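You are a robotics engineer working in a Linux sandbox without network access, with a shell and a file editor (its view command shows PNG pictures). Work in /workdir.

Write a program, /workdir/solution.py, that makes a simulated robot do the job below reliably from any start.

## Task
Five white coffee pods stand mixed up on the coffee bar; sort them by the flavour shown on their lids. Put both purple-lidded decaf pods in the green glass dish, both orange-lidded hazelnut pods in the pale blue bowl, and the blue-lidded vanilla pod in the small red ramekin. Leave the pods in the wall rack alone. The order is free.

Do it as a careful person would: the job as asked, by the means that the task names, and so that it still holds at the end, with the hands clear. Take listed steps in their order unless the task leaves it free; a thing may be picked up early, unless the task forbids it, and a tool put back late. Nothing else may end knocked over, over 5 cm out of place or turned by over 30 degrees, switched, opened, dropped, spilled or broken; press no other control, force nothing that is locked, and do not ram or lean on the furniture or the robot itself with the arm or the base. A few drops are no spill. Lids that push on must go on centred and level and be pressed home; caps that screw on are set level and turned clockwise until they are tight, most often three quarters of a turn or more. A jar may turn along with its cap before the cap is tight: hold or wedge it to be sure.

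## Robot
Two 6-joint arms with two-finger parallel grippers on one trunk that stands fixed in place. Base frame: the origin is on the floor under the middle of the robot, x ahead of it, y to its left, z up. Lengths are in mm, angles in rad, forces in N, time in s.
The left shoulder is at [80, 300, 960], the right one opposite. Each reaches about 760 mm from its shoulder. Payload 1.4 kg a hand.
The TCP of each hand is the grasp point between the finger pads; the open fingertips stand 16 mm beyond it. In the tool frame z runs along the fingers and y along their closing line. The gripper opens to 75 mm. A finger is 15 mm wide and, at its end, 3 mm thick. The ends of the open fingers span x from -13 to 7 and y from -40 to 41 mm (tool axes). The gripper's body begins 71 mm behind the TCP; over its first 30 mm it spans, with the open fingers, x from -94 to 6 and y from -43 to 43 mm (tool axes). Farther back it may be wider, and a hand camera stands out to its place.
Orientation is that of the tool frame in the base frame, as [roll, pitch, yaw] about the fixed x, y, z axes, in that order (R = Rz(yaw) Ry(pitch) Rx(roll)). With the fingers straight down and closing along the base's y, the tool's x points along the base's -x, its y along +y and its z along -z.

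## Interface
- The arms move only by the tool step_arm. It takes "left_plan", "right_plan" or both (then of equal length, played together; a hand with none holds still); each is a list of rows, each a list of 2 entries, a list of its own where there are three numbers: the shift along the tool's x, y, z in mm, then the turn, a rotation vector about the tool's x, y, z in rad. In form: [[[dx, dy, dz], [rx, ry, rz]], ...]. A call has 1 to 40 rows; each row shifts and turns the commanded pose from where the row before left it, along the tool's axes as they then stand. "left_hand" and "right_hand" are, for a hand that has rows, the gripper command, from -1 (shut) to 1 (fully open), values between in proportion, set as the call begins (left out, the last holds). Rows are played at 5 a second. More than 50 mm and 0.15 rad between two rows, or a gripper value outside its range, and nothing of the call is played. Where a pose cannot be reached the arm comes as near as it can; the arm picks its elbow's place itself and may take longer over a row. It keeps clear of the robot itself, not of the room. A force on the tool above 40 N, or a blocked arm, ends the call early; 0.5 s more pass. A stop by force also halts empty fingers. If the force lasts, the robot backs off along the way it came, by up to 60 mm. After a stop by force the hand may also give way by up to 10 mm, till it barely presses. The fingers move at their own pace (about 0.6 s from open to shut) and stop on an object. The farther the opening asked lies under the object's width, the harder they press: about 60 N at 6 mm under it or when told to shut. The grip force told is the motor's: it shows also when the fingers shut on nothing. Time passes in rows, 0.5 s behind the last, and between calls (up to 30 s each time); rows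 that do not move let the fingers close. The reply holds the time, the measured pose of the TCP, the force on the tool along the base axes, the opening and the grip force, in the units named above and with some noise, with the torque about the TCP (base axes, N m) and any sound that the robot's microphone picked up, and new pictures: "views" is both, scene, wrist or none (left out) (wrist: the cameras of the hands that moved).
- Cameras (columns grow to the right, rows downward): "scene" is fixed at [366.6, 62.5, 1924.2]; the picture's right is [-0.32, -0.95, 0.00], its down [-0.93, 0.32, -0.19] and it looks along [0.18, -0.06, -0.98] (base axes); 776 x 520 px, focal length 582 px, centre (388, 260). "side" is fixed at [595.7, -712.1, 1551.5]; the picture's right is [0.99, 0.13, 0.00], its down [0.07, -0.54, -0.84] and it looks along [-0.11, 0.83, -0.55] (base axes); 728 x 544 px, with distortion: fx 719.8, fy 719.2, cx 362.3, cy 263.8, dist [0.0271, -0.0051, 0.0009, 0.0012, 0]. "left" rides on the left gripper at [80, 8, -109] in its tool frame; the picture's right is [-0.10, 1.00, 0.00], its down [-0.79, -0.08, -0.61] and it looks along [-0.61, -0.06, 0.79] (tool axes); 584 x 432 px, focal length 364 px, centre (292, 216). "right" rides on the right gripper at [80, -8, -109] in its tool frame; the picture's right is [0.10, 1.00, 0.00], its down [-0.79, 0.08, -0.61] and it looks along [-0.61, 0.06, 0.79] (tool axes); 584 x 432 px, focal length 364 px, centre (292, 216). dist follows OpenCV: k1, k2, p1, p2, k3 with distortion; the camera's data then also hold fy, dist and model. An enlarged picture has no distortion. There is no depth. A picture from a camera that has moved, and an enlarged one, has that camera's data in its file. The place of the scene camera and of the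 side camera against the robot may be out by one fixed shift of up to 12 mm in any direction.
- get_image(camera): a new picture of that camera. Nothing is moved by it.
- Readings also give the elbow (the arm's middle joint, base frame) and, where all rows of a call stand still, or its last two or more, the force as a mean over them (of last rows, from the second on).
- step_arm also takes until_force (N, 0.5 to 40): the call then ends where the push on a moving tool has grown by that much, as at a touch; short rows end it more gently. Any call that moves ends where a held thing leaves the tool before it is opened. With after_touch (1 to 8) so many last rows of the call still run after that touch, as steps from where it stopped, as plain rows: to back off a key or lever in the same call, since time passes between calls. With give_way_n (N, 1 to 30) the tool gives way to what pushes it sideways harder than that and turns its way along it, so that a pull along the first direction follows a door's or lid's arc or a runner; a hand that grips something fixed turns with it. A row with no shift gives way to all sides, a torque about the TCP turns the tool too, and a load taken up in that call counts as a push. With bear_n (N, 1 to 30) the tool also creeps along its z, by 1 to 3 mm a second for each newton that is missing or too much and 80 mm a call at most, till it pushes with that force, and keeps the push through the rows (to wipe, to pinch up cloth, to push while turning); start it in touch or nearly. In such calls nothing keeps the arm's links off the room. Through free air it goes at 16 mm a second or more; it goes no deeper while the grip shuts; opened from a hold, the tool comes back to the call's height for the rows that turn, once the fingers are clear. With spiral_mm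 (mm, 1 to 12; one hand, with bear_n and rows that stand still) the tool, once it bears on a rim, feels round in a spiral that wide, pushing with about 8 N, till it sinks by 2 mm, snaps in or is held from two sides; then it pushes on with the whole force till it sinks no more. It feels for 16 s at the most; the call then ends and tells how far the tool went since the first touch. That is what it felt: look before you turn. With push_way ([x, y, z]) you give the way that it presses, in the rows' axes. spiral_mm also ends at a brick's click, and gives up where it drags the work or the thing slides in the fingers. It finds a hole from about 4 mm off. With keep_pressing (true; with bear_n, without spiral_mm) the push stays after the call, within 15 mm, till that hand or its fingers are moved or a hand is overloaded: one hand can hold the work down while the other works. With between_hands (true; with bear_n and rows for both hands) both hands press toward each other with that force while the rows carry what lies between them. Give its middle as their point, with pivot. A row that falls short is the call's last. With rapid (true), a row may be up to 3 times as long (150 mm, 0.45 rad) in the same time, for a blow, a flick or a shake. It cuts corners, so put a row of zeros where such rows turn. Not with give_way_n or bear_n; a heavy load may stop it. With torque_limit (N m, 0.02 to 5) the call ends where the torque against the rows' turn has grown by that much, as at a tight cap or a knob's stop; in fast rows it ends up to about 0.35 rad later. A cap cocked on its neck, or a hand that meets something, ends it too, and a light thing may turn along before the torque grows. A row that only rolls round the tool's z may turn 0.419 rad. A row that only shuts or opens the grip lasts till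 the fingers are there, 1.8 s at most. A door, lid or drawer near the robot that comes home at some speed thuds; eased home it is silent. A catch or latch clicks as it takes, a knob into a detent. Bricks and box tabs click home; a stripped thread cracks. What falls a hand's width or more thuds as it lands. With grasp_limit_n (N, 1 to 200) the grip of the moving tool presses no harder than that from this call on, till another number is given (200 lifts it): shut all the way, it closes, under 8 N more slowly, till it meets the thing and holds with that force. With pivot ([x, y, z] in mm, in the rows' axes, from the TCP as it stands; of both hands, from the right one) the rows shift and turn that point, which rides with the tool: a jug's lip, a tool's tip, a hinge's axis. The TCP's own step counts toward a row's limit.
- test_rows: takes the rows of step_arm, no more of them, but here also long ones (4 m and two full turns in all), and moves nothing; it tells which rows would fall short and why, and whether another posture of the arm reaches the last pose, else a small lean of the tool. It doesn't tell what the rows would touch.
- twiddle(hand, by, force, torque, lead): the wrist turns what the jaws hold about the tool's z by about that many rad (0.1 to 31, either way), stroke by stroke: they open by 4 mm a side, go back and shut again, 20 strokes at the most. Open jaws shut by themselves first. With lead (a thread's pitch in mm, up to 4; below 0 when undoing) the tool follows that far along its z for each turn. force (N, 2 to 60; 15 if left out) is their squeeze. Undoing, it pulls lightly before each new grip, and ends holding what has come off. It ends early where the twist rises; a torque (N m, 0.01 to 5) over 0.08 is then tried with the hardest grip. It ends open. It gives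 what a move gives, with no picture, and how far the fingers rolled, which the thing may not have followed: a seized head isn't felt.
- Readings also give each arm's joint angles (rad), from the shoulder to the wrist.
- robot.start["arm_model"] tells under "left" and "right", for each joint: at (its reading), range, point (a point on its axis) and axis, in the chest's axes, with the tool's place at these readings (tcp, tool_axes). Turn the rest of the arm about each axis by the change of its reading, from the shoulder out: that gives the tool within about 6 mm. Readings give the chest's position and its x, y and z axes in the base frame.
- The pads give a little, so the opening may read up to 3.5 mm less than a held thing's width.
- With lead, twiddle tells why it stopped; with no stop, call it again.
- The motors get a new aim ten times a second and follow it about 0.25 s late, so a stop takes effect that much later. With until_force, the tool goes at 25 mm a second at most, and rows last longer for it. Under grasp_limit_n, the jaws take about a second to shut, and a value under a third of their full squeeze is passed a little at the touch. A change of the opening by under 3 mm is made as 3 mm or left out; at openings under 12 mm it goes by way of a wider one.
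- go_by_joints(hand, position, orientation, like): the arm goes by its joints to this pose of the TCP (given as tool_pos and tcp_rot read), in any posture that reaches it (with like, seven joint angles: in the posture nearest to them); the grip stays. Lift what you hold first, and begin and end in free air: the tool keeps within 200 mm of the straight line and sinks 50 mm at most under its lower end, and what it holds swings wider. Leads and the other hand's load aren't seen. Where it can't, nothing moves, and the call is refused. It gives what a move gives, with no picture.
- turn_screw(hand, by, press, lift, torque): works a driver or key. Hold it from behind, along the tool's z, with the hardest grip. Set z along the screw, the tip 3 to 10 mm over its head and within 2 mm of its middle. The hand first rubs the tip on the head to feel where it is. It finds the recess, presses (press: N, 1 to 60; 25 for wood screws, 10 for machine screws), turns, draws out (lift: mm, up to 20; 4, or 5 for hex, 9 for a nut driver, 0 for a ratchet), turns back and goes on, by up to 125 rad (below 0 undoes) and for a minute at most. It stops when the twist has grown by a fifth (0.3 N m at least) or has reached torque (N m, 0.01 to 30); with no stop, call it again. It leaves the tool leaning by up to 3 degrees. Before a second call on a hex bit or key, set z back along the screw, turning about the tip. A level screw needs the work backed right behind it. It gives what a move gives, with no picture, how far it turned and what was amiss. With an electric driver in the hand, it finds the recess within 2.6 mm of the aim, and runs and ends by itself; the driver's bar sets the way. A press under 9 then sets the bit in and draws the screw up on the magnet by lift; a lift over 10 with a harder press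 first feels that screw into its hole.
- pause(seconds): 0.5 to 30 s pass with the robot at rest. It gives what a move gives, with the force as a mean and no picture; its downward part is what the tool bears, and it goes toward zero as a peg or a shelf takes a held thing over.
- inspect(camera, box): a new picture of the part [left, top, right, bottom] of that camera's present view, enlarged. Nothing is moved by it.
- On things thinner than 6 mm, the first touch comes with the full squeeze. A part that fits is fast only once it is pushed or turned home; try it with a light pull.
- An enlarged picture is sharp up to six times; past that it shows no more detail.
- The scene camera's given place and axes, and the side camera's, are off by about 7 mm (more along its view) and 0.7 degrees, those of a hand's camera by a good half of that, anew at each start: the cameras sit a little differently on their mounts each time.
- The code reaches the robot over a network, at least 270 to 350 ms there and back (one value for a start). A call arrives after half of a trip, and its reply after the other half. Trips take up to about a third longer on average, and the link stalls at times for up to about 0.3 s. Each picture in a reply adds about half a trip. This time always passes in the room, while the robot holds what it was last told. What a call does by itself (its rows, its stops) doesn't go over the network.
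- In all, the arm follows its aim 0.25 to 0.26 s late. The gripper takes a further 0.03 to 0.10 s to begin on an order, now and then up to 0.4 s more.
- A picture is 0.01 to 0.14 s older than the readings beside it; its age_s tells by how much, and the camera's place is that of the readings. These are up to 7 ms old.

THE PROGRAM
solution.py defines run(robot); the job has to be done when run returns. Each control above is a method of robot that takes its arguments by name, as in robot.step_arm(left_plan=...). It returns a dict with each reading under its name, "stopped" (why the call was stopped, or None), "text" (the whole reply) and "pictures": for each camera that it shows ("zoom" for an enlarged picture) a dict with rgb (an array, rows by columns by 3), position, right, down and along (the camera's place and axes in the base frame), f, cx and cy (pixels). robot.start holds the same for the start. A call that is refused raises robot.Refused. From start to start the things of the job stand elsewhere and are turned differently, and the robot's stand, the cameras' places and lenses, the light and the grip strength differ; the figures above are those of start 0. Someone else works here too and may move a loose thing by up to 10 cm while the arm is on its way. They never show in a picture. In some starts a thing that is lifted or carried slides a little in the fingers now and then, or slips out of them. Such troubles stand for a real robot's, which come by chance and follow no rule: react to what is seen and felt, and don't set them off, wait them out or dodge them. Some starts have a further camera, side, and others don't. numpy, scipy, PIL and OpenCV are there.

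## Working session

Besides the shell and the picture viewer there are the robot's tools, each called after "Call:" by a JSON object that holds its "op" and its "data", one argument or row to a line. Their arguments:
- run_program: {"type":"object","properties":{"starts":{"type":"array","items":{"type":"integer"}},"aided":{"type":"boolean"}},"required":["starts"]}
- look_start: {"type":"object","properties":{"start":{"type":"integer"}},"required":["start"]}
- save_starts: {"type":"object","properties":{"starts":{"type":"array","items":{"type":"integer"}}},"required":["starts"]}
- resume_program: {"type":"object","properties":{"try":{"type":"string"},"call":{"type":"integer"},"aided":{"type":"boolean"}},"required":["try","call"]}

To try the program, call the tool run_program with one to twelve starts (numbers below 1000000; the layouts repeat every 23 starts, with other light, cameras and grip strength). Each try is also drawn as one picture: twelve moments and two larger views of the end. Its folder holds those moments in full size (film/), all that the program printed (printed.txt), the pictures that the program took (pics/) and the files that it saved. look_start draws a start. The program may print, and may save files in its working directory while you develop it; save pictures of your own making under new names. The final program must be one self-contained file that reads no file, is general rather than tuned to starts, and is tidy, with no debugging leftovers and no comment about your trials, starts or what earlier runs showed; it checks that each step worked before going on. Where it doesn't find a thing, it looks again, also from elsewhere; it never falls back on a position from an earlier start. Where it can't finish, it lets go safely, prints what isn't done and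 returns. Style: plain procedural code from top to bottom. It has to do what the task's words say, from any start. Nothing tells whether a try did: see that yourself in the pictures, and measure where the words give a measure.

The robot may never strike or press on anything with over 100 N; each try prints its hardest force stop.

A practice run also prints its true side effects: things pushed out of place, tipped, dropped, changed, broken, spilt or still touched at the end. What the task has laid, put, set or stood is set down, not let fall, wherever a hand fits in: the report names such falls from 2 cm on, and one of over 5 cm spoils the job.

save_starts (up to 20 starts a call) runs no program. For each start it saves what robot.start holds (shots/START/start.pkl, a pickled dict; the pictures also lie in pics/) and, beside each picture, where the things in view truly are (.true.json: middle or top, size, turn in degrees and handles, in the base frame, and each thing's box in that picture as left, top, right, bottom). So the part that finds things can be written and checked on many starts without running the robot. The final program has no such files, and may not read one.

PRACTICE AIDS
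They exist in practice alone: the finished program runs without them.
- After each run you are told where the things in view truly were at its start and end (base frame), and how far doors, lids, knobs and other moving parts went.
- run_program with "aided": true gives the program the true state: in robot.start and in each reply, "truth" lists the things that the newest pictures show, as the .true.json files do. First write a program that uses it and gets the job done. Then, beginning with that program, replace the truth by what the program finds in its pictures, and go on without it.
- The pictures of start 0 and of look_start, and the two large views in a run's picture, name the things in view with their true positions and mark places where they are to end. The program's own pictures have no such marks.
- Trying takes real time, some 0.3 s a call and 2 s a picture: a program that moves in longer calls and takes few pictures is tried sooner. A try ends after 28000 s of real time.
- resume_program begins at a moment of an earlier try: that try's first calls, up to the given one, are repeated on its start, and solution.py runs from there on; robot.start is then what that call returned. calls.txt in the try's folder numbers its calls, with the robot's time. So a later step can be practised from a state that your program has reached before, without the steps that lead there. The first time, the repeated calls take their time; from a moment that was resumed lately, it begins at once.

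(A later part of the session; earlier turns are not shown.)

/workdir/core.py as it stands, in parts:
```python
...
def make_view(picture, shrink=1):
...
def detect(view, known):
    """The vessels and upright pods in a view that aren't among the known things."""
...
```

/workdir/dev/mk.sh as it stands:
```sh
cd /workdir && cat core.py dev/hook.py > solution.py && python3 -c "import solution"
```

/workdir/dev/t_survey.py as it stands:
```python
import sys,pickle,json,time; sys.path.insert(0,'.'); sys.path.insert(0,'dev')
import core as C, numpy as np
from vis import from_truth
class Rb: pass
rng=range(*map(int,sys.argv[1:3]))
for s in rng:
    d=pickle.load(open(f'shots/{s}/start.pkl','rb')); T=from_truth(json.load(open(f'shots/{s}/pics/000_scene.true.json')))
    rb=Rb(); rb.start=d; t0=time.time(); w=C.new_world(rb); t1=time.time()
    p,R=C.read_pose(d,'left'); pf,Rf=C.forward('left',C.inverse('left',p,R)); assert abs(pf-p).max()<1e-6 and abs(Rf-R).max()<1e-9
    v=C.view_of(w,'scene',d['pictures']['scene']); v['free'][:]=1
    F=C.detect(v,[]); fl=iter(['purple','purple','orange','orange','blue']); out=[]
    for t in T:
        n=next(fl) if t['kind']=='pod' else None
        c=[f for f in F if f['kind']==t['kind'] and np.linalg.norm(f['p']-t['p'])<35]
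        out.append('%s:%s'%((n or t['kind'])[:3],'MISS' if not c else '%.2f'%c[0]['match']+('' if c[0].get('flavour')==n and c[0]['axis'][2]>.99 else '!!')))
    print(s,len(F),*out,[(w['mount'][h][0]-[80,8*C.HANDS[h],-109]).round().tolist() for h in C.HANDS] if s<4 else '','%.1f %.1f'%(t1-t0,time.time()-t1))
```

```bash
cd /workdir && cat > dev/t_cmp.py <<'EOF'
import sys,pickle,time; sys.path.insert(0,'.'); sys.path.insert(0,'dev')
import numpy as np, core as N, core_013 as O
for d in sys.argv[1:]:
    L=pickle.load(open(d+'/log.pkl','rb'))
    pics=[r['pictures']['scene'] for n,k,r in L if n=='get_image']
    out=[]
    for C in (O,N):
        t=time.time()
        v=C.make_view(pics[-1]); F=C.detect(v,[])
        out.append(' '.join('%s%.2f/%.2f'%((f.get('flavour') or f['kind'])[:2],f['match'],f['share']) for f in sorted(F,key=lambda f:(f.get('flavour') or 'z',round(f['p'][1]/10))))+' %.1fs'%(time.time()-t))
    print(d[5:]); print('  ',out[0]); print('  ',out[1])
EOF
(python3 dev/t_cmp.py runs/011* > /tmp/a.txt &  python3 dev/t_cmp.py runs/013* > /tmp/b.txt; wait); cat /tmp/a.txt /tmp/b.txt
```

```text
011_start10
   bl1.00/1.00 or0.97/1.00 or0.97/1.00 pu0.96/1.00 pu0.93/1.00 di0.92/1.00 ra0.96/1.00 bo1.00/1.00 1.3s
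   bl1.00/1.00 or0.97/1.00 or0.97/1.00 pu0.96/1.00 pu0.93/1.00 di0.92/1.00 ra0.96/1.00 bo1.00/1.00 1.0s
011_start12
   bl0.74/1.00 bl1.00/1.00 or0.94/1.00 or0.93/1.00 pu0.93/1.00 pu0.90/1.00 di0.88/1.00 ra1.00/1.00 bo1.00/1.00 1.0s
   bl0.74/1.00 bl1.00/1.00 or0.95/1.00 or0.93/1.00 pu0.93/1.00 pu0.90/1.00 di0.88/1.00 ra1.00/1.00 bo1.00/1.00 1.0s
011_start13
   bl1.00/1.00 or1.00/1.00 or0.98/1.00 pu1.00/1.00 pu0.94/1.00 di0.91/1.00 ra0.91/1.00 bo1.00/1.00 0.9s
   bl1.00/1.00 or1.00/0.95 or0.98/1.00 pu1.00/1.00 pu0.94/1.00 di0.91/1.00 ra0.91/1.00 bo1.00/1.00 0.9s
011_start14
   bl1.00/1.00 or1.00/1.00 or0.95/1.00 pu1.00/1.00 pu0.97/1.00 di0.99/1.00 ra0.94/1.00 bo1.00/1.00 0.8s
   bl1.00/1.00 or1.00/1.00 or0.95/1.00 pu1.00/1.00 pu0.97/1.00 di0.99/1.00 ra0.94/1.00 bo1.00/1.00 0.9s
011_start15
   bl1.00/1.00 or0.96/1.00 or1.00/1.00 pu0.96/1.00 pu0.90/1.00 di0.89/1.00 ra0.93/1.00 bo1.00/1.00 0.9s
   bl1.00/1.00 or0.96/1.00 or1.00/1.00 pu0.96/1.00 pu0.90/1.00 di0.89/1.00 ra0.93/1.00 bo1.00/1.00 0.9s
011_start4
   bl1.00/1.00 or0.94/1.00 or1.00/1.00 pu0.82/1.00 pu0.95/1.00 di0.78/1.00 ra0.92/1.00 bo1.00/1.00 0.9s
   bl1.00/1.00 or0.55/0.97 or0.94/1.00 or1.00/1.00 pu0.87/1.00 pu0.95/1.00 di0.78/1.00 ra0.92/1.00 bo1.00/1.00 0.9s
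011_start7
   bl1.00/1.00 or1.00/1.00 or0.98/1.00 pu0.92/1.00 pu0.87/1.00 di0.92/1.00 ra0.79/1.00 bo1.00/1.00 1.0s
   bl1.00/1.00 or1.00/1.00 or0.97/0.79 pu0.83/1.00 pu0.87/1.00 di0.92/1.00 ra0.79/1.00 bo1.00/1.00 1.0s
011_start9
   bl1.00/1.00 or0.95/1.00 or0.92/1.00 pu0.94/1.00 pu0.94/1.00 di0.97/1.00 ra1.00/1.00 bo1.00/1.00 0.9s
   bl1.00/1.00 or1.00/1.00 or0.92/1.00 pu0.94/1.00 pu0.94/1.00 di0.97/1.00 ra1.00/1.00 bo1.00/1.00 0.9s
013_start1234
   bl1.00/1.00 or1.00/1.00 or0.95/1.00 pu1.00/1.00 pu0.94/1.00 di0.97/1.00 ra0.94/1.00 bo1.00/1.00 1.2s
   bl1.00/1.00 or1.00/0.88 or0.95/1.00 pu1.00/1.00 pu0.94/1.00 di0.97/1.00 ra0.94/1.00 bo1.00/1.00 0.9s
013_start15
   bl1.00/1.00 or0.94/1.00 or1.00/1.00 pu1.00/1.00 pu0.93/1.00 di0.92/1.00 ra0.93/1.00 bo1.00/1.00 0.9s
   bl1.00/1.00 or0.94/1.00 or1.00/1.00 pu1.00/1.00 pu0.93/1.00 di0.92/1.00 ra0.93/1.00 bo1.00/1.00 0.9s
013_start19
   bl1.00/1.00 or0.64/1.00 or0.97/1.00 or0.96/1.00 pu0.95/1.00 pu0.89/1.00 di0.91/1.00 ra0.76/1.00 bo1.00/1.00 0.9s
   bl1.00/1.00 or0.64/1.00 or0.97/1.00 or0.96/1.00 pu0.95/1.00 pu0.89/1.00 di0.91/1.00 ra0.76/1.00 bo1.00/1.00 0.9s
013_start20
   bl1.00/1.00 or0.95/1.00 or0.95/1.00 pu0.97/1.00 pu0.97/1.00 di0.60/1.00 ra0.84/1.00 bo1.00/1.00 0.9s
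   bl1.00/1.00 or0.95/1.00 or1.00/0.74 pu0.97/1.00 pu0.97/1.00 di0.60/1.00 ra0.84/1.00 bo1.00/1.00 0.9s
013_start21
   bl0.90/1.00 or0.88/1.00 or0.93/1.00 pu0.87/1.00 pu0.88/1.00 di0.83/1.00 ra0.83/1.00 bo1.00/1.00 1.0s
   bl1.00/0.90 or0.88/1.00 or0.92/0.93 pu0.87/1.00 pu0.88/1.00 di0.83/1.00 ra0.83/1.00 bo1.00/1.00 1.0s
013_start45
   bl0.92/1.00 or0.58/1.00 or1.00/1.00 or0.97/1.00 pu0.87/1.00 pu0.90/1.00 di0.78/1.00 ra0.94/1.00 bo1.00/1.00 1.0s
   bl1.00/0.78 or0.58/1.00 or1.00/0.97 or0.97/0.92 pu0.87/1.00 pu0.90/1.00 di0.78/1.00 ra0.94/1.00 bo1.00/1.00 1.0s
013_start6
   bl1.00/1.00 or0.57/1.00 or0.95/1.00 or1.00/1.00 pu0.97/1.00 pu0.94/1.00 di0.95/1.00 ra0.90/1.00 bo1.00/1.00 0.8s
   bl1.00/1.00 or0.57/1.00 or0.95/1.00 or1.00/0.97 pu0.97/1.00 pu0.94/1.00 di0.95/1.00 ra0.90/1.00 bo1.00/1.00 0.9s
013_start8
   bl1.00/1.00 or0.69/1.00 or0.97/1.00 or0.97/1.00 pu0.92/1.00 pu0.86/1.00 di0.79/1.00 ra0.94/1.00 bo1.00/1.00 1.1s
   bl1.00/1.00 or0.69/1.00 or0.95/1.00 or0.97/1.00 pu0.92/1.00 pu0.86/1.00 di0.79/1.00 ra0.94/1.00 bo1.00/1.00 1.1s
```

```bash
cd /workdir && (python3 dev/t_survey.py 0 20 > /tmp/a.txt &  python3 dev/t_survey.py 20 40 > /tmp/b.txt; wait); cat /tmp/a.txt /tmp/b.txt | awk '{ if ($2!=8 || /MISS/ || /!!/) print; else n++ } END {print n, "ok"}'
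```

```text
35 9 pur:1.00 dis:0.84 pur:0.97 ora:0.87 bow:0.97 ora:1.00 blu:1.00 ram:0.93  0.2 1.0
37 9 pur:1.00 dis:0.85 pur:1.00 ora:1.00 bow:1.00 ora:1.00 blu:1.00 ram:0.93  0.2 1.0
38 ok
```

```bash
cd /workdir && sh dev/mk.sh
```

```text
(no output)
```

Call:
{"op": "run_program", "data": {
  "starts": [66,62,63,64,46,47,48,49]
}}

```text
start 66: the program ran to its end; ended at 231 s after 86 calls; force stops 0; side effects: none; picture: runs/014_start66/film.png
truly, at the start (base frame, mm): coffee pod middle [490.0, -16.0, 947.0], turned -176.0 degrees; candy dish middle [531.0, -150.0, 958.0], turned -89.0 degrees; coffee pod middle [572.0, -25.0, 947.0], turned -22.0 degrees; coffee pod middle [473.0, 185.0, 947.0], turned -45.0 degrees; cereal bowl middle [687.0, 227.0, 950.0], turned 111.0 degrees; coffee pod middle [552.0, 415.0, 947.0], turned -180.0 degrees; coffee pod middle [500.0, 80.0, 947.0], turned -126.0 degrees; ramekin middle [672.0, -7.0, 948.0], turned -2.0 degrees; creamer cup middle [603.0, -319.0, 945.0], turned -90.0 degrees; creamer cup middle [609.0, -359.0, 945.0], turned -50.0 degrees; creamer cup middle [614.0, -397.0, 945.0], turned -10.0 degrees; sachet basket middle [640.0, -350.0, 1040.0], turned -82.0 degrees; sweetener pack middle [642.0, -350.0, 998.0], turned -82.0 degrees; tall mug middle [564.0, -520.0, 1024.0], turned -94.0 degrees; sweetener pack middle [659.0, -350.0, 1002.0], turned -82.0 degrees; sweetener pack middle [675.0, -350.0, 1006.0], turned -82.0 degrees
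truly, at the end (base frame, mm): coffee pod middle [554.0, -145.0, 954.0], turned 166.0 degrees; candy dish middle [531.0, -150.0, 958.0], turned -89.0 degrees; coffee pod middle [509.0, -143.0, 955.0], turned -32.0 degrees; coffee pod middle [712.0, 221.0, 960.0], turned -36.0 degrees; cereal bowl middle [687.0, 227.0, 950.0], turned 112.0 degrees; coffee pod middle [661.0, 233.0, 960.0], turned 168.0 degrees; coffee pod middle [677.0, -8.0, 952.0], turned -130.0 degrees; ramekin middle [672.0, -7.0, 948.0], turned -2.0 degrees; brew key middle [504.0, -503.0, 1159.0], slid to -0.0 (shut 0.0, open 2.0); tall mug middle [564.0, -520.0, 1024.0], turned -94.0 degrees; cup size dial middle [511.0, -633.0, 955.0], turned to 0.0 degrees (shut 0.0, open 120.0); brewer lid middle [568.0, -540.0, 1228.0], turned to -0.0 degrees (shut 0.0, open 88.0); creamer cup middle [609.0, -359.0, 945.0], turned -50.0 degrees; creamer cup middle [614.0, -397.0, 945.0], turned -10.0 degrees; creamer cup middle [603.0, -319.0, 945.0], turned -90.0 degrees; sweetener pack middle [642.0, -350.0, 998.0], turned -82.0 degrees
truly, parts that move: brew key slides from 0 (shut) to 2 (open) mm: -0 at the start, -0 to -0 on the way, -0 at the end; cup size dial turns from 0 (shut) to 120 (open) degrees: 0 at the start, 0 to 0 on the way, 0 at the end; brewer lid turns from 0 (shut) to 88 (open) degrees: -0 at the start, -0 to -0 on the way, -0 at the end
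All five pods are sorted.

start 62: the program ran to its end; ended at 224 s after 85 calls; force stops 0; side effects: none; picture: runs/014_start62/film.png
truly, at the start (base frame, mm): coffee pod middle [481.0, -100.0, 947.0], turned 127.0 degrees; candy dish middle [610.0, -215.0, 958.0], turned -90.0 degrees; coffee pod middle [482.0, -223.0, 947.0], turned 144.0 degrees; coffee pod middle [509.0, 147.0, 947.0], turned -108.0 degrees; cereal bowl middle [686.0, 159.0, 950.0], turned 82.0 degrees; coffee pod middle [554.0, 314.0, 947.0], turned -88.0 degrees; coffee pod middle [509.0, 49.0, 947.0], turned -29.0 degrees; ramekin middle [680.0, -53.0, 948.0], turned -99.0 degrees; creamer cup middle [603.0, -369.0, 945.0], turned -90.0 degrees; creamer cup middle [609.0, -409.0, 945.0], turned -50.0 degrees; creamer cup middle [614.0, -447.0, 945.0], turned -10.0 degrees; sachet basket middle [640.0, -400.0, 1040.0], turned -82.0 degrees; sweetener pack middle [642.0, -400.0, 998.0], turned -82.0 degrees; sweetener pack middle [659.0, -400.0, 1002.0], turned -82.0 degrees; sweetener pack middle [675.0, -400.0, 1006.0], turned -82.0 degrees; tall mug middle [564.0, -570.0, 1024.0], turned -94.0 degrees
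truly, at the end (base frame, mm): coffee pod middle [592.0, -223.0, 955.0], turned 112.0 degrees; candy dish middle [610.0, -215.0, 958.0], turned -90.0 degrees; coffee pod middle [633.0, -209.0, 954.0], turned 148.0 degrees; coffee pod middle [710.0, 151.0, 960.0], turned -95.0 degrees; cereal bowl middle [686.0, 159.0, 950.0], turned 82.0 degrees; coffee pod middle [662.0, 163.0, 960.0], turned -98.0 degrees; coffee pod middle [685.0, -49.0, 952.0], turned -46.0 degrees; ramekin middle [680.0, -53.0, 948.0], turned -99.0 degrees; brew key middle [504.0, -553.0, 1159.0], slid to -0.0 (shut 0.0, open 2.0); tall mug middle [564.0, -570.0, 1024.0], turned -94.0 degrees; creamer cup middle [603.0, -369.0, 945.0], turned -90.0 degrees; creamer cup middle [609.0, -409.0, 945.0], turned -50.0 degrees; creamer cup middle [614.0, -447.0, 945.0], turned -10.0 degrees; brewer lid middle [568.0, -590.0, 1228.0], turned to -0.0 degrees (shut 0.0, open 88.0); cup size dial middle [511.0, -683.0, 955.0], turned to 0.0 degrees (shut 0.0, open 120.0); sweetener pack middle [642.0, -400.0, 998.0], turned -82.0 degrees
truly, parts that move: brew key slides from 0 (shut) to 2 (open) mm: -0 at the start, -0 to -0 on the way, -0 at the end; brewer lid turns from 0 (shut) to 88 (open) degrees: -0 at the start, -0 to -0 on the way, -0 at the end; cup size dial turns from 0 (shut) to 120 (open) degrees: 0 at the start, 0 to 0 on the way, 0 at the end
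All five pods are sorted.

start 63: the program ran to its end; ended at 230 s after 89 calls; force stops 0; side effects: none; picture: runs/014_start63/film.png
truly, at the start (base frame, mm): coffee pod middle [542.0, -114.0, 947.0], turned -20.0 degrees; candy dish middle [610.0, -265.0, 958.0], turned -90.0 degrees; coffee pod middle [468.0, -272.0, 947.0], turned 74.0 degrees; coffee pod middle [560.0, -19.0, 947.0], turned 52.0 degrees; cereal bowl middle [660.0, 110.0, 950.0], turned -90.0 degrees; coffee pod middle [636.0, 241.0, 947.0], turned 28.0 degrees; coffee pod middle [464.0, -107.0, 947.0], turned -14.0 degrees; ramekin middle [653.0, -79.0, 948.0], turned 3.0 degrees; creamer cup middle [603.0, -419.0, 945.0], turned -90.0 degrees; creamer cup middle [609.0, -459.0, 945.0], turned -50.0 degrees; sachet basket middle [640.0, -450.0, 1040.0], turned -82.0 degrees; sweetener pack middle [642.0, -450.0, 998.0], turned -82.0 degrees; sweetener pack middle [659.0, -450.0, 1002.0], turned -82.0 degrees; sweetener pack middle [675.0, -450.0, 1006.0], turned -82.0 degrees; left coffee cupboard door middle [470.0, -240.0, 492.0], turned to 0.0 degrees (shut 0.0, open 105.0); mug cupboard right door middle [470.0, 285.0, 492.0], turned to 0.0 degrees (shut 0.0, open 105.0)
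truly, at the end (base frame, mm): coffee pod middle [590.0, -269.0, 955.0], turned -42.0 degrees; candy dish middle [610.0, -265.0, 958.0], turned -90.0 degrees; coffee pod middle [633.0, -259.0, 954.0], turned 72.0 degrees; coffee pod middle [682.0, 100.0, 960.0], turned 65.0 degrees; cereal bowl middle [660.0, 110.0, 950.0], turned -90.0 degrees; coffee pod middle [636.0, 118.0, 960.0], turned 29.0 degrees; coffee pod middle [655.0, -76.0, 952.0], turned -18.0 degrees; ramekin middle [653.0, -79.0, 948.0], turned 3.0 degrees; brew key middle [504.0, -603.0, 1159.0], slid to -0.0 (shut 0.0, open 2.0); creamer cup middle [603.0, -419.0, 945.0], turned -90.0 degrees; tall mug middle [564.0, -620.0, 1024.0], turned -94.0 degrees; creamer cup middle [609.0, -459.0, 945.0], turned -50.0 degrees; sweetener pack middle [642.0, -450.0, 998.0], turned -82.0 degrees; sachet basket middle [640.0, -450.0, 1040.0], turned -82.0 degrees; brewer lid middle [568.0, -640.0, 1228.0], turned to -0.0 degrees (shut 0.0, open 88.0); sweetener pack middle [659.0, -450.0, 1002.0], turned -82.0 degrees
truly, parts that move: left coffee cupboard door turns from 0 (shut) to 105 (open) degrees: 0 at the start, 0 to 0 on the way, 0 at the end; mug cupboard right door turns from 0 (shut) to 105 (open) degrees: 0 at the start, 0 to 0 on the way, 0 at the end; brew key slides from 0 (shut) to 2 (open) mm: -0 at the start, -0 to -0 on the way, -0 at the end; brewer lid turns from 0 (shut) to 88 (open) degrees: -0 at the start, -0 to -0 on the way, -0 at the end
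All five pods are sorted.

start 64: the program ran to its end; ended at 236 s after 89 calls; force stops 0; side effects: none; picture: runs/014_start64/film.png
truly, at the start (base frame, mm): coffee pod middle [591.0, -12.0, 947.0], turned 146.0 degrees; candy dish middle [610.0, -215.0, 958.0], turned -90.0 degrees; coffee pod middle [475.0, -190.0, 947.0], turned -31.0 degrees; coffee pod middle [489.0, 114.0, 947.0], turned 172.0 degrees; cereal bowl middle [677.0, 196.0, 950.0], turned 110.0 degrees; coffee pod middle [508.0, 305.0, 947.0], turned -71.0 degrees; coffee pod middle [501.0, -8.0, 947.0], turned 122.0 degrees; ramekin middle [680.0, -30.0, 948.0], turned -90.0 degrees; creamer cup middle [603.0, -369.0, 945.0], turned -90.0 degrees; creamer cup middle [609.0, -409.0, 945.0], turned -50.0 degrees; creamer cup middle [614.0, -447.0, 945.0], turned -10.0 degrees; sachet basket middle [640.0, -400.0, 1040.0], turned -82.0 degrees; sweetener pack middle [642.0, -400.0, 998.0], turned -82.0 degrees; sweetener pack middle [659.0, -400.0, 1002.0], turned -82.0 degrees; sweetener pack middle [675.0, -400.0, 1006.0], turned -82.0 degrees; tall mug middle [564.0, -570.0, 1024.0], turned -94.0 degrees
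truly, at the end (base frame, mm): coffee pod middle [589.0, -218.0, 955.0], turned 120.0 degrees; candy dish middle [610.0, -215.0, 958.0], turned -90.0 degrees; coffee pod middle [633.0, -210.0, 954.0], turned -40.0 degrees; coffee pod middle [653.0, 202.0, 960.0], turned -162.0 degrees; cereal bowl middle [677.0, 196.0, 950.0], turned 110.0 degrees; coffee pod middle [703.0, 192.0, 960.0], turned -82.0 degrees; coffee pod middle [682.0, -26.0, 952.0], turned 112.0 degrees; ramekin middle [680.0, -30.0, 948.0], turned -90.0 degrees; brew key middle [504.0, -553.0, 1159.0], slid to -0.0 (shut 0.0, open 2.0); tall mug middle [564.0, -570.0, 1024.0], turned -94.0 degrees; creamer cup middle [603.0, -369.0, 945.0], turned -90.0 degrees; creamer cup middle [609.0, -409.0, 945.0], turned -50.0 degrees; creamer cup middle [614.0, -447.0, 945.0], turned -10.0 degrees; brewer lid middle [568.0, -590.0, 1228.0], turned to -0.0 degrees (shut 0.0, open 88.0); cup size dial middle [511.0, -683.0, 955.0], turned to 0.0 degrees (shut 0.0, open 120.0); sweetener pack middle [642.0, -400.0, 998.0], turned -82.0 degrees
truly, parts that move: brew key slides from 0 (shut) to 2 (open) mm: -0 at the start, -0 to -0 on the way, -0 at the end; cup size dial turns from 0 (shut) to 120 (open) degrees: 0 at the start, 0 to 0 on the way, 0 at the end; brewer lid turns from 0 (shut) to 88 (open) degrees: -0 at the start, -0 to -0 on the way, -0 at the end
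All five pods are sorted.

start 46: the program ran to its end; ended at 233 s after 87 calls; force stops 0; side effects: none; picture: runs/014_start46/film.png
truly, at the start (base frame, mm): coffee pod middle [554.0, -59.0, 947.0], turned 108.0 degrees; candy dish middle [660.0, -215.0, 958.0], turned -90.0 degrees; coffee pod middle [540.0, -140.0, 947.0], turned -90.0 degrees; coffee pod middle [546.0, 122.0, 947.0], turned -97.0 degrees; cereal bowl middle [729.0, 202.0, 950.0], turned 125.0 degrees; coffee pod middle [564.0, 270.0, 947.0], turned -65.0 degrees; coffee pod middle [537.0, 32.0, 947.0], turned 14.0 degrees; ramekin middle [700.0, 4.0, 948.0], turned -93.0 degrees; creamer cup middle [653.0, -369.0, 945.0], turned -90.0 degrees; creamer cup middle [659.0, -409.0, 945.0], turned -50.0 degrees; creamer cup middle [664.0, -447.0, 945.0], turned -10.0 degrees; sachet basket middle [690.0, -400.0, 1040.0], turned -82.0 degrees; sweetener pack middle [692.0, -400.0, 998.0], turned -82.0 degrees; sweetener pack middle [709.0, -400.0, 1002.0], turned -82.0 degrees; sweetener pack middle [725.0, -400.0, 1006.0], turned -82.0 degrees; tall mug middle [614.0, -570.0, 1024.0], turned -94.0 degrees
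truly, at the end (base frame, mm): coffee pod middle [639.0, -222.0, 955.0], turned 101.0 degrees; candy dish middle [660.0, -215.0, 958.0], turned -90.0 degrees; coffee pod middle [683.0, -213.0, 954.0], turned -102.0 degrees; coffee pod middle [704.0, 200.0, 960.0], turned -64.0 degrees; cereal bowl middle [729.0, 202.0, 950.0], turned 125.0 degrees; coffee pod middle [754.0, 198.0, 960.0], turned -75.0 degrees; coffee pod middle [701.0, 1.0, 952.0], turned 22.0 degrees; ramekin middle [700.0, 4.0, 948.0], turned -93.0 degrees; brew key middle [554.0, -553.0, 1159.0], slid to -0.0 (shut 0.0, open 2.0); tall mug middle [614.0, -570.0, 1024.0], turned -94.0 degrees; creamer cup middle [653.0, -369.0, 945.0], turned -90.0 degrees; cup size dial middle [561.0, -683.0, 955.0], turned to 0.0 degrees (shut 0.0, open 120.0); brewer lid middle [618.0, -590.0, 1228.0], turned to -0.0 degrees (shut 0.0, open 88.0); creamer cup middle [659.0, -409.0, 945.0], turned -50.0 degrees; creamer cup middle [664.0, -447.0, 945.0], turned -10.0 degrees
truly, parts that move: brew key slides from 0 (shut) to 2 (open) mm: -0 at the start, -0 to -0 on the way, -0 at the end; cup size dial turns from 0 (shut) to 120 (open) degrees: 0 at the start, 0 to 0 on the way, 0 at the end; brewer lid turns from 0 (shut) to 88 (open) degrees: -0 at the start, -0 to -0 on the way, -0 at the end
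All five pods are sorted.

start 47: the program ran to its end; ended at 230 s after 87 calls; force stops 0; side effects: coffee pod was let fall 2 cm into its place; picture: runs/014_start47/film.png
truly, at the start (base frame, mm): coffee pod middle [614.0, 2.0, 947.0], turned -105.0 degrees; candy dish middle [660.0, -215.0, 958.0], turned -90.0 degrees; coffee pod middle [531.0, -244.0, 947.0], turned 158.0 degrees; coffee pod middle [545.0, 99.0, 947.0], turned -137.0 degrees; cereal bowl middle [723.0, 177.0, 950.0], turned 9.0 degrees; coffee pod middle [578.0, 296.0, 947.0], turned -164.0 degrees; coffee pod middle [524.0, -23.0, 947.0], turned 117.0 degrees; ramekin middle [714.0, -26.0, 948.0], turned -28.0 degrees; creamer cup middle [653.0, -369.0, 945.0], turned -90.0 degrees; creamer cup middle [659.0, -409.0, 945.0], turned -50.0 degrees; creamer cup middle [664.0, -447.0, 945.0], turned -10.0 degrees; sachet basket middle [690.0, -400.0, 1040.0], turned -82.0 degrees; sweetener pack middle [692.0, -400.0, 998.0], turned -82.0 degrees; sweetener pack middle [709.0, -400.0, 1002.0], turned -82.0 degrees; sweetener pack middle [725.0, -400.0, 1006.0], turned -82.0 degrees; tall mug middle [614.0, -570.0, 1024.0], turned -94.0 degrees
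truly, at the end (base frame, mm): coffee pod middle [640.0, -213.0, 955.0], turned -125.0 degrees; candy dish middle [660.0, -215.0, 958.0], turned -90.0 degrees; coffee pod middle [683.0, -213.0, 954.0], turned 161.0 degrees; coffee pod middle [702.0, 181.0, 960.0], turned -133.0 degrees; cereal bowl middle [723.0, 177.0, 950.0], turned 10.0 degrees; coffee pod middle [749.0, 173.0, 960.0], turned -169.0 degrees; coffee pod middle [725.0, -18.0, 952.0], turned 110.0 degrees; ramekin middle [714.0, -26.0, 948.0], turned -28.0 degrees; brew key middle [554.0, -553.0, 1159.0], slid to -0.0 (shut 0.0, open 2.0); tall mug middle [614.0, -570.0, 1024.0], turned -94.0 degrees; creamer cup middle [653.0, -369.0, 945.0], turned -90.0 degrees; cup size dial middle [561.0, -683.0, 955.0], turned to 0.0 degrees (shut 0.0, open 120.0); creamer cup middle [659.0, -409.0, 945.0], turned -50.0 degrees; brewer lid middle [618.0, -590.0, 1228.0], turned to -0.0 degrees (shut 0.0, open 88.0); creamer cup middle [664.0, -447.0, 945.0], turned -10.0 degrees
truly, parts that move: brew key slides from 0 (shut) to 2 (open) mm: -0 at the start, -0 to -0 on the way, -0 at the end; cup size dial turns from 0 (shut) to 120 (open) degrees: 0 at the start, 0 to 0 on the way, 0 at the end; brewer lid turns from 0 (shut) to 88 (open) degrees: -0 at the start, -0 to -0 on the way, -0 at the end
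All five pods are sorted.

start 48: the program ran to its end; ended at 225 s after 88 calls; force stops 0; side effects: none; picture: runs/014_start48/film.png
truly, at the start (base frame, mm): coffee pod middle [460.0, 41.0, 947.0], turned -5.0 degrees; candy dish middle [610.0, -165.0, 958.0], turned -90.0 degrees; coffee pod middle [479.0, -157.0, 947.0], turned -44.0 degrees; coffee pod middle [634.0, 138.0, 947.0], turned -116.0 degrees; cereal bowl middle [638.0, 315.0, 950.0], turned -72.0 degrees; coffee pod middle [479.0, 298.0, 947.0], turned -172.0 degrees; coffee pod middle [524.0, 161.0, 947.0], turned 162.0 degrees; ramekin middle [665.0, -4.0, 948.0], turned 64.0 degrees; creamer cup middle [603.0, -319.0, 945.0], turned -90.0 degrees; creamer cup middle [609.0, -359.0, 945.0], turned -50.0 degrees; sachet basket middle [640.0, -350.0, 1040.0], turned -82.0 degrees; sweetener pack middle [642.0, -350.0, 998.0], turned -82.0 degrees; tall mug middle [564.0, -520.0, 1024.0], turned -94.0 degrees; sweetener pack middle [659.0, -350.0, 1002.0], turned -82.0 degrees; sweetener pack middle [675.0, -350.0, 1006.0], turned -82.0 degrees; brew key middle [504.0, -503.0, 1159.0], slid to -0.0 (shut 0.0, open 2.0)
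truly, at the end (base frame, mm): coffee pod middle [590.0, -174.0, 955.0], turned -56.0 degrees; candy dish middle [610.0, -165.0, 958.0], turned -90.0 degrees; coffee pod middle [632.0, -160.0, 954.0], turned -36.0 degrees; coffee pod middle [619.0, 324.0, 961.0], turned -86.0 degrees; cereal bowl middle [638.0, 315.0, 950.0], turned -72.0 degrees; coffee pod middle [663.0, 315.0, 960.0], turned -171.0 degrees; coffee pod middle [672.0, -7.0, 952.0], turned 149.0 degrees; ramekin middle [665.0, -4.0, 948.0], turned 64.0 degrees; brew key middle [504.0, -503.0, 1159.0], slid to -0.0 (shut 0.0, open 2.0); tall mug middle [564.0, -520.0, 1024.0], turned -94.0 degrees; cup size dial middle [511.0, -633.0, 955.0], turned to 0.0 degrees (shut 0.0, open 120.0); brewer lid middle [568.0, -540.0, 1228.0], turned to -0.0 degrees (shut 0.0, open 88.0); creamer cup middle [609.0, -359.0, 945.0], turned -50.0 degrees; creamer cup middle [603.0, -319.0, 945.0], turned -90.0 degrees; sweetener pack middle [642.0, -350.0, 998.0], turned -82.0 degrees; sachet basket middle [640.0, -350.0, 1040.0], turned -82.0 degrees
truly, parts that move: brew key slides from 0 (shut) to 2 (open) mm: -0 at the start, -0 to -0 on the way, -0 at the end; cup size dial turns from 0 (shut) to 120 (open) degrees: 0 at the start, 0 to 0 on the way, 0 at the end; brewer lid turns from 0 (shut) to 88 (open) degrees: -0 at the start, -0 to -0 on the way, -0 at the end
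All five pods are sorted.

start 49: the program ran to its end; ended at 245 s after 86 calls; force stops 0; side effects: none; picture: runs/014_start49/film.png
truly, at the start (base frame, mm): coffee pod middle [620.0, -180.0, 947.0], turned -90.0 degrees; candy dish middle [587.0, -294.0, 958.0], turned -2.0 degrees; coffee pod middle [519.0, -122.0, 947.0], turned 96.0 degrees; coffee pod middle [557.0, 64.0, 947.0], turned -19.0 degrees; cereal bowl middle [725.0, 33.0, 950.0], turned 1.0 degrees; coffee pod middle [559.0, 240.0, 947.0], turned 172.0 degrees; coffee pod middle [620.0, -95.0, 947.0], turned 93.0 degrees; ramekin middle [726.0, -232.0, 948.0], turned -175.0 degrees; creamer cup middle [653.0, -469.0, 945.0], turned -90.0 degrees; creamer cup middle [659.0, -509.0, 945.0], turned -50.0 degrees; sachet basket middle [690.0, -500.0, 1040.0], turned -82.0 degrees; creamer cup middle [664.0, -547.0, 945.0], turned -10.0 degrees; sweetener pack middle [692.0, -500.0, 998.0], turned -82.0 degrees; sweetener pack middle [709.0, -500.0, 1002.0], turned -82.0 degrees; sweetener pack middle [725.0, -500.0, 1006.0], turned -82.0 degrees; left coffee cupboard door middle [519.0, -290.0, 492.0], turned to 0.0 degrees (shut 0.0, open 105.0)
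truly, at the end (base frame, mm): coffee pod middle [568.0, -288.0, 955.0], turned -63.0 degrees; candy dish middle [587.0, -294.0, 958.0], turned -2.0 degrees; coffee pod middle [610.0, -295.0, 954.0], turned 81.0 degrees; coffee pod middle [702.0, 39.0, 960.0], turned -29.0 degrees; cereal bowl middle [725.0, 33.0, 950.0], turned 1.0 degrees; coffee pod middle [751.0, 29.0, 960.0], turned 162.0 degrees; coffee pod middle [729.0, -229.0, 952.0], turned 79.0 degrees; ramekin middle [726.0, -232.0, 948.0], turned -175.0 degrees; brew key middle [554.0, -653.0, 1159.0], slid to -0.0 (shut 0.0, open 2.0); creamer cup middle [653.0, -469.0, 945.0], turned -90.0 degrees; creamer cup middle [659.0, -509.0, 945.0], turned -50.0 degrees
truly, parts that move: left coffee cupboard door turns from 0 (shut) to 105 (open) degrees: 0 at the start, 0 to 0 on the way, 0 at the end; brew key slides from 0 (shut) to 2 (open) mm: -0 at the start, -0 to -0 on the way, -0 at the end
All five pods are sorted.
```

```bash
cd /workdir && python3 dev/rep.py runs/014* | cut -c1-150; grep -n "blue7" runs/014_start47/log.txt | grep PLAN
```

```text
runs/014_start46 ob ob 
   r purp3(18 48) c0.6/g1 rel tilt 48.6 lag 5.6 
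   l oran5(-3 54) c2.1/g1 rel tilt 65.1 lag 5.5 
   l oran6(-20 48) c4.1/g1 rel tilt 51.5 lag 8.6 
   r purp4(25 42) c5.4/g1 rel tilt 41.7 lag -7.2 
   l blue7(-29 54) c5.5/g5 rel tilt 65.1 lag 5.1 
   end 
   end
runs/014_start47 ob ob 
   r purp4(6 42) c0.8/g1 rel tilt 45.7 lag 3.8 
   l oran5(-0 54) c5.8/g5 rel tilt 69.6 lag 5.4 
   l oran6(-22 48) c5.3/g1 rel tilt 54.2 lag 0.2 
   r purp3(28 48) c15.6/g10 rel tilt 47. lag -8.3 
   r blue7(30 54) c12.3/g5 rel tilt 67.4 lag 7. 
   end 
   end
runs/014_start48 ob ob 
   l oran6(0 42) c0.6/g1 rel tilt 43.1 lag 3.1 
   r purp3(19 42) c0.6/g1 rel tilt 41.6 lag -0.4 
   l oran5(-15 42) c4.0/g1 rel tilt 41.9 lag -4.8 
   l blue7(-16 48) c4.5/g1 rel tilt 59.5 lag 7. 
   r purp4(40 36) c7.0/g1 rel tilt 35.7 lag -4.7 
   end 
   end
runs/014_start49 ob ob 
   r purp3(21 42) c0.6/g1 rel tilt 41.9 lag -0.1 
   r blue7(20 42) c23.7/g10 rel tilt 54.2 lag 5.4 
   r purp4(-24 42) c7.4/g1 rel tilt 41.9 lag -1.7 
   l oran5(-7 54) c27.1/g10 rel tilt 72.2 lag 6.7 
   l oran6(-25 54) c5.7/g1 rel tilt 58.9 lag 6. 
   end 
   end
runs/014_start62 ob ob 
   r purp4(10 42) c0.6/g1 rel tilt 42. lag -0.4 
   l oran5(-18 54) c0.8/g1 rel tilt 59.3 lag 5. 
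   l oran6(1 42) c4.1/g1 rel tilt 45.8 lag -0. 
   r purp3(25 36) c5.6/g1 rel tilt 35.5 lag -6.6 
   r blue7(37 48) c4.3/g1 rel tilt 56.3 lag 3.7 
   end 
   end
runs/014_start63 ob ob 
   r purp4(4 42) c0.6/g1 rel tilt 42.1 lag -0.7 
   l oran5(-32 54) c0.6/g1 rel tilt 56. lag 5.9 
   l oran6(-17 42) c4.0/g1 rel tilt 42.9 lag 4.9 
   r blue7(25 42) c4.5/g1 rel tilt 48.3 lag 3.8 
   r purp3(21 36) c6.0/g1 rel tilt 36. lag -4.7 
   end 
   end
runs/014_start64 ob ob 
   r purp4(14 42) c0.6/g1 rel tilt 42.1 lag -3.2 
   l oran6(0 48) c1.2/g1 rel tilt 55.3 lag 5.4 
   l oran5(-23 42) c4.9/g1 rel tilt 42.5 lag 2.4 
   r blue7(33 48) c5.2/g5 rel tilt 58.7 lag 4.4 
   r purp3(28 42) c17.2/g10 rel tilt 40.9 lag -10.8 
   end 
   end
runs/014_start66 ob ob 
   r purp3(33 42) c0.6/g1 rel tilt 41.6 lag -2.2 
   l oran5(-15 48) c1.0/g1 rel tilt 54.1 lag -0. 
   l oran6(13 42) c4.0/g1 rel tilt 42.4 lag 5. 
   l blue7(-26 48) c5.6/g5 rel tilt 61.2 lag 1. 
   l purp4(-32 48) c10.4/g1 rel tilt 48.2 lag -6.7 
   end 
   end
214:PLAN 0.9s ('right', 'blue7', array([525.6, -25. , 968.4]), array([30.6, 54. ]))
```

```bash
cd /workdir && sed -n '168,262p' runs/014_start47/log.txt | cut -c1-190; cat dev/rep.py
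```

```text
PLAN 1.4s ('right', 'purp3', array([615.4,   0.7, 968.6]), array([28.4, 48. ]))
  #56 t152 r n18 [ 560.7  -33.4 1032.5] [27.6 48.6] lag [ 0.8 -4.   7.1] w 75.0 gf 0.0 F [1.1, 0.8, 2.2]   
look True tool moved [ 0.4 -1.7 -1. ] | S:rame0 m0.96 s1.00 d0, S:bowl1 m1.00 s0.76 d5, S:dish2 m0.77 s1.00 d2, S:purp3 m1.00 s1.00 d10, rame0 m0.96 s0.97 d3, bowl1 m0.86 s0.78 d3, purp3 m1.
   target purp3 [619.    2.8 968.8] 
  #57 t154 r n5 [591.  -16.9 999.4] [27.9 48.4] lag [ 0.6 -4.2  5.4] w 75.0 gf 0.1 F [5.6, 1.9, 3.2]   
look True tool moved [ 0.1 -0.3 -0.8] | rame0 m0.99 s0.87 d2, bowl1 m0.83 s0.73 d3, purp3 m1.00 s0.82 d1, blue7 m1.00 s0.45 d1
   target purp3 [619.    2.9 968.8] 
  #58 t157 r n8 [614.   -3.5 976.4] [27.9 48.8] lag [ 1.3 -2.9  5.1] w 75.0 gf 0.0 F [-8.1, -4.6, -1.6]   
look True tool moved [-0.2  0.1 -0. ] | rame0 m0.94 s0.85 d1, bowl1 m0.83 s0.69 d2, purp3 m0.93 s0.76 d1, blue7 m0.94 s0.42 d0
   target purp3 [618.9   2.9 968.8] 
  #59 t158 r n2 [616.7  -1.1 973.6] [27.9 48.7] lag [ 1.4 -2.   5.1] w 75.0 gf 0.1 F [-12.6, -7.4, -4.9]   
  #60 t160 r n2 [615.7  -1.2 967.9] [27.9 48.2] lag [ 1.6 -3.6  3.3] w 75.0 gf 0.1 F [-5.8, -2.7, -1.5]   
  #61 t164 r n6 [616.   -0.8 964.2] [28.  48.1] lag [ 1.9 -3.2 -0.4] w 49.1 gf 16.2 F [-2.6, -1.7, 0.2]   
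== pick True
  #62 t166 r n7 [ 617.3   -1.3 1011.6] [27.9 51.4] lag [  1.4  -0.5 -11.5] w 49.1 gf 16.0 F [4.9, 3.6, -0.2]   
feel True tool moved [0. 0. 0.] | pod m1.00 s0.81 d1, pod m1.00 s0.81 d1, pod m1.00 s0.81 d2
   held [-6.3 -0.   0.1] -> [-6.   0.1 -1.1] lean 4 
plan_place cost 15.6 (array([-39.6,  -5.6,   0. ]), 'head 8 tilt 48 gap 10')
  #63 t171 r n18 [ 534.2 -231.8 1041.2] [ 7.7 48. ] lag [ 3.   1.6 -2.7] w 49.1 gf 16.2 F [3.9, 1.5, 0.8]   
look True tool moved [-0.7  2.2  0.4] | S:rame0 m0.98 s1.00 d1, S:bowl1 m1.00 s0.76 d4, S:dish2 m0.80 s1.00 d2, S:blue7 m1.00 s1.00 d5, rame0 m0.99 s1.00 d4, bowl1 m0.86 s0.27 d6, dish2 m0.7
   target dish2 [ 665.7 -214.3  991. ] 
feel True tool moved [0. 0. 0.] | pod m1.00 s0.81 d0, pod m1.00 s0.81 d0, pod m0.98 s0.79 d1
   held [-6.   0.1 -1.1] -> [-5.9  0.1 -1.3] lean 1 
  #64 t174 r n9 [ 620.8 -219.4 1059.3] [ 7.7 48.4] lag [-2.2  1.2  1.9] w 49.1 gf 16.1 F [-11.4, -1.5, -6.3]   
look True tool moved [-1.1  1.2  0.2] | S:rame0 m0.96 s1.00 d1, S:bowl1 m1.00 s0.76 d4, S:dish2 m0.78 s0.81 d1, S:blue7 m1.00 s1.00 d5, rame0 m0.87 s0.82 d2, dish2 m0.68 s0.41 d3
   target dish2 [ 665.6 -214.4  991. ] 
feel True tool moved [0. 0. 0.] | pod m0.99 s0.81 d1, pod m0.99 s0.81 d1, pod m0.97 s0.79 d1
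   held [-5.9  0.1 -1.3] -> [-6.1  0.2 -0.9] lean 1 
  #65 t177 r n9 [ 622.1 -219.7 1000.4] [ 7.6 46.7] lag [-0.3  1.2 -9.5] w 49.1 gf 15.8 F [6.3, 1.9, 2.3]   
  #66 t179 r n3 [ 622.8 -220.6  990.6] [ 7.6 47.1] lag [ 0.4  0.3 -7.3] w 49.1 gf 16.6 F [7.3, 1.6, 0.8]   
  #67 t180 r n2 [ 622.4 -220.8  991.7] [ 7.6 47. ] lag [  0.2   0.3 -12. ] w 49.1 gf 16.7 F [0.7, 0.8, -2.6]   
  #68 t181 r n2 [ 622.3 -220.7  997.7] [ 7.7 47. ] lag [  0.    0.4 -10.1] w 49.1 gf 16.0 F [-0.1, -0.3, -1.9]   
  #69 t183 r n4 [ 621.9 -220.7  999.6] [ 7.7 47. ] lag [-0.4  0.4 -8.3] w 60.2 gf 0.2 F [-1.1, -0.3, -2.1]   
== lower True
== place True
  #70 t187 r n16 [ 252.2 -421.  1084.4] [-30.5  34.9] lag [ 2.3 -1.  -0.6] w 60.2 gf 0.0 F [1.9, 0.6, -1.3]   
  #71 get_image
SURVEY 8
      rame0 [719.  -25.5 969. ] lean 0  
      bowl1 [726.3 178.3 975.1] lean 0  
      dish2 [ 665.6 -214.4  991. ] lean 0  
      blue7 [529.2 -22.9 969. ] lean 0  
      oran6 [703.7 181.7 986.5] lean 1 bowl 
      purp3 [ 644.5 -212.3  976.5] lean 4 dish 
      purp4 [ 689.9 -210.9  978.3] lean 10 dish 
      oran5 [751.7 175.1 988. ] lean 7 bowl 
PLAN 0.9s ('right', 'blue7', array([525.6, -25. , 968.4]), array([30.6, 54. ]))
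  #72 t194 r n17 [ 468.2  -62.6 1023.4] [29.6 54.5] lag [ 1.8 -2.6  5.1] w 75.0 gf 0.0 F [0.2, -0.3, 0.9]   
look True tool moved [ 0.5 -1.3 -0.4] | S:rame0 m0.94 s1.00 d2, S:bowl1 m1.00 s0.76 d4, S:dish2 m0.76 s1.00 d2, S:blue7 m1.00 s1.00 d5, rame0 m1.00 s1.00 d4, bowl1 m0.75 s0.74 d1, dish2 m0.8
   target blue7 [529.  -22.9 969. ] 
  #73 t196 r n5 [496.9 -45.1 989.5] [29.7 53.5] lag [-2.1 -4.4 -1.2] w 75.0 gf 0.1 F [-3.6, -2.9, -0.9]   
look True tool moved [ 0.  -0.9 -0.6] | rame0 m0.87 s0.89 d4, bowl1 m0.77 s0.47 d2, blue7 m0.99 s1.00 d1
   target blue7 [529.  -22.9 969. ] 
  #74 t199 r n8 [520.4 -30.1 970.4] [29.7 53.5] lag [-2.2 -3.5 -0.4] w 75.0 gf 0.1 F [-6.2, -3.2, -0.9]   
look True tool moved [-0.3 -0.5  0.3] | rame0 m0.99 s0.86 d1, bowl1 m0.71 s0.40 d1, blue7 m0.93 s1.00 d1
   target blue7 [529.1 -22.8 969. ] 
  #75 t200 r n2 [523.6 -28.3 969.5] [29.9 53.6] lag [-1.8 -3.3  1.1] w 75.0 gf 0.0 F [-4.1, -2.6, -0.8]   
  #76 t202 r n2 [525.8 -26.3 968.3] [29.9 53.7] lag [-1.1 -4.   0.8] w 75.0 gf 0.2 F [-4.1, -2.8, -0.1]   
  #77 t206 r n6 [528.  -24.4 970.9] [30.  54.4] lag [ 1.  -2.1  3.5] w 50.0 gf 9.9 F [-0.9, -1.4, 0.5]   
== pick True
  #78 t208 r n8 [ 528.2  -25.3 1017.8] [30.  53.1] lag [  0.3  -0.8 -11.3] w 50.0 gf 10.0 F [0.0, 0.3, -2.7]   
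feel True tool moved [0. 0. 0.] | pod m1.00 s0.82 d1, pod m1.00 s0.82 d1, pod m0.82 s0.86 d2
   held [ 0.5 -0.   2.5] -> [0.7 0.2 1.2] lean 1 
plan_place cost 12.3 (array([-3.7, -1.5, -0. ]), 'head 23 tilt 54 gap 5')
  #79 t211 r n11 [ 649.5  -51.9 1033. ] [22.8 56.1] lag [-2.9  1.5  4.5] w 50.0 gf 11.1 F [-8.4, -2.5, -4.0]   
look True tool moved [-2.1  2.  -1.5] | S:rame0 m0.96 s1.00 d1, S:bowl1 m1.00 s0.76 d4, S:dish2 m0.90 s0.62 d1, rame0 m0.88 s0.46 d4, bowl1 m0.77 s0.50 d5
   target rame0 [718.7 -25.3 968.9] 
feel True tool moved [0. 0. 0.] | pod m0.96 s0.82 d0, pod m0.97 s0.81 d1, pod m0.88 s0.86 d1
   held [0.7 0.2 1.2] -> [0.6 0.1 1.7] lean 3 
  #80 t214 r n7 [ 703.3  -29.2 1039.5] [22.5 70.9] lag [-4.2  1.2  2.2] w 50.0 gf 10.9 F [-8.3, -2.7, -1.7]   
look True tool moved [-0.5  0.4 -0.9] | S:rame0 m0.91 s0.64 d2, S:bowl1 m1.00 s0.76 d4, S:dish2 m0.91 s0.47 d1, rame0 m0.98 s0.27 d2, bowl1 m0.91 s0.20 d4
   target rame0 [718.7 -25.3 968.9] 
feel True tool moved [0. 0. 0.] | pod m1.00 s0.81 d1, pod m0.78 s0.81 d0, pod m0.99 s0.86 d0
   held [0.6 0.1 1.7] -> [0.7 0.2 0.9] lean 17 
  #81 t218 r n8 [ 707.6  -28.9 1002.1] [22.6 68.5] lag [-2.2  0.4  7.3] w 50.0 gf 10.1 F [-5.5, -1.0, -1.4]   
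  #82 t219 r n4 [708.7 -28.4 989.5] [22.6 67.5] lag [-1.4  0.8  6.8] w 50.0 gf 10.5 F [-7.0, -2.1, -0.2]   
  #83 t220 r n2 [709.  -28.7 987.5] [22.6 67.3] lag [-2.2  1.1  6.8] w 50.0 gf 10.6 F [-3.5, -0.5, 1.2]   
  #84 t222 r n4 [710.4 -28.3 987.7] [22.6 67.4] lag [-0.8  1.5  7. ] w 61.0 gf 0.1 F [-8.0, -2.9, -1.8]   
== lower True
== place True
  #85 t228 r n24 [ 250.4 -420.  1081.3] [-30.4  35. ] lag [ 0.4  0.  -3.7] w 61.0 gf 0.1 F [0.7, 1.4, -1.5]   
  #86 get_image
SURVEY 8
      rame0 [718.7 -25.3 968.9] lean 0  
      bowl1 [726.2 178.3 975.1] lean 0  
      dish2 [ 665.3 -214.1  991. ] lean 0  
      blue7 [729.8 -16.2 973.8] lean 3 ramekin 
      purp3 [ 644.2 -211.8  977.1] lean 4 dish 
      oran6 [703.4 182.3 986.4] lean 1 bowl 
      oran5 [752.6 175.5 988.6] lean 11 bowl 
      purp4 [ 689.6 -210.5  978.7] lean 7 dish 
PLAN 0.0s None
  #87 get_image
SURVEY 8
      rame0 [718.6 -25.3 968.9] lean 0  
"""Compact report of run folders."""
import sys,re
for d in [a for a in sys.argv[1:] if a[0]!='-']:
    L=open(d+'/log.txt').read().split('\n'); out=[]; last=''
    for i,l in enumerate(L):
        if l.startswith('  #'): last=l
        n=last.split()[0] if last else ''
        if l.startswith('PLAN'):
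            m=re.search(r"'(\w+)', '(\w+)'.*array\(\[(.*)\]\)\)",l)
            out.append('\n   '+('%s %s(%s)'%(m[1][0],m[2],' '.join(x.strip().split('.')[0] for x in m[3].split(','))) if m else 'end'))
        elif l.startswith('plan_place'):
            m=re.search(r"cost (\S+).*gap (\d+)",l); out.append('c%s/g%s'%(m[1],m[2]) if m else 'NOPLACE')
        elif 'MISFIT' in l: out.append('MISFIT'+n)
        elif l.startswith('look False'): out.append('LOOK'+n)
        elif l.startswith('feel False'): out.append('feel'+n)
        elif l.startswith('==') and 'True' not in l: out.append(l[3:].replace(' False','!')+n)
        elif l.startswith('== lower True'):
            m=re.search(r'\] \[\s*\S+\s+(\S+?)\s*\] lag \[(.*?)\]',last); out.append('rel tilt %s lag %s'%(m[1],m[2].split()[-1]) if m else 'rel')
        elif 'SHORT' in l: out.append('SHORT'+n)
        elif l.startswith('SURVEY') and l.split()[1]!='8': out.append('S'+l.split()[1]+n)
        elif l.startswith('      ') and 'lean' in l:
            m=re.search(r'(\w+) \[.*lean (\d+)',l)
            if m and int(m[2])>25: out.append('%s@%s'%(m[1],m[2]))
        elif l.startswith('over_bar'): out.append('ob')
        elif 'Traceback' in l: out.append('CRASH')
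    if '-s' in sys.argv: out=[o for o in out if not re.match(r'rel|c\d\.\d/g[15]$|c1\d\.\d/g[15]$|\n',o)]
    print(d,' '.join(out))
```

```bash
cd /workdir && cat > dev/slides.py <<'EOF'
import sys,re,numpy as np
for d in sys.argv[1:]:
    out=[]; n=''
    for l in open(d+'/log.txt'):
        if l.startswith('  #'): n=l.split()[0]
        if l.startswith('== pick'): k=0
        if l.startswith('   held'):
            a,b=[np.array(x.split(),float) for x in re.findall(r'\[(.*?)\]',l)[:2]]
            if np.linalg.norm(a-b)>(3.5 if k else 6): out.append('%s k%d %s'%(n,k,(b-a).round(1)))
            k+=1
    if out: print(d,out)
EOF
python3 dev/slides.py runs/010* runs/011* runs/013* runs/014*; cat dev/events.py; ls runs | tr '\n' ' '
```

```text
runs/010_start4 ['#163 k8 [ 0.4 -0.1  5.2]']
"""Things that moved between truths while not in a hand; and slips."""
import sys,pickle; sys.path.insert(0,'/workdir')
import core as C, numpy as np
for d in sys.argv[1:]:
    L=pickle.load(open(d+'/log.pkl','rb')); prev=None; out=[]
    for i,e in enumerate(L):
        r=e[2] if isinstance(e,tuple) else e
        T=r.get('truth')
        if T is None or 'scene' not in r.get('pictures',{}): continue
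        T=[t for t in (T if isinstance(T,list) else T['things']) if t['name'] in ('coffee pod','ramekin','cereal bowl','candy dish')]
        if prev:
            for t in T:
                c=np.array(t['centre']); same=[np.array(u['centre']) for u in prev if u['name']==t['name']]
                if same and min(np.linalg.norm(c-u) for u in same)>8 and (t['name']!='coffee pod' or (c[2]<950 and sum(u['name']=='coffee pod' for u in prev)==5)):
                    out.append('#%d %s -> %s'%(i,t['name'],c.tolist()))
        prev=T
    print(d,out)
003_start0 004_start0 004_start2 004_start6 004_start8 005_start0 006_start0 006_start2 007_start0 008_start0 009_start0 010_start1 010_start11 010_start22 010_start3 010_start4 010_start5 011_start10 011_start12 011_start13 011_start14 011_start15 011_start4 011_start7 011_start9 012_start16 012_start17 012_start18 013_start1234 013_start15 013_start19 013_start20 013_start21 013_start45 013_start6 013_start8 014_start46 014_start47 014_start48 014_start49 014_start62 014_start63 014_start64 014_start66 
```

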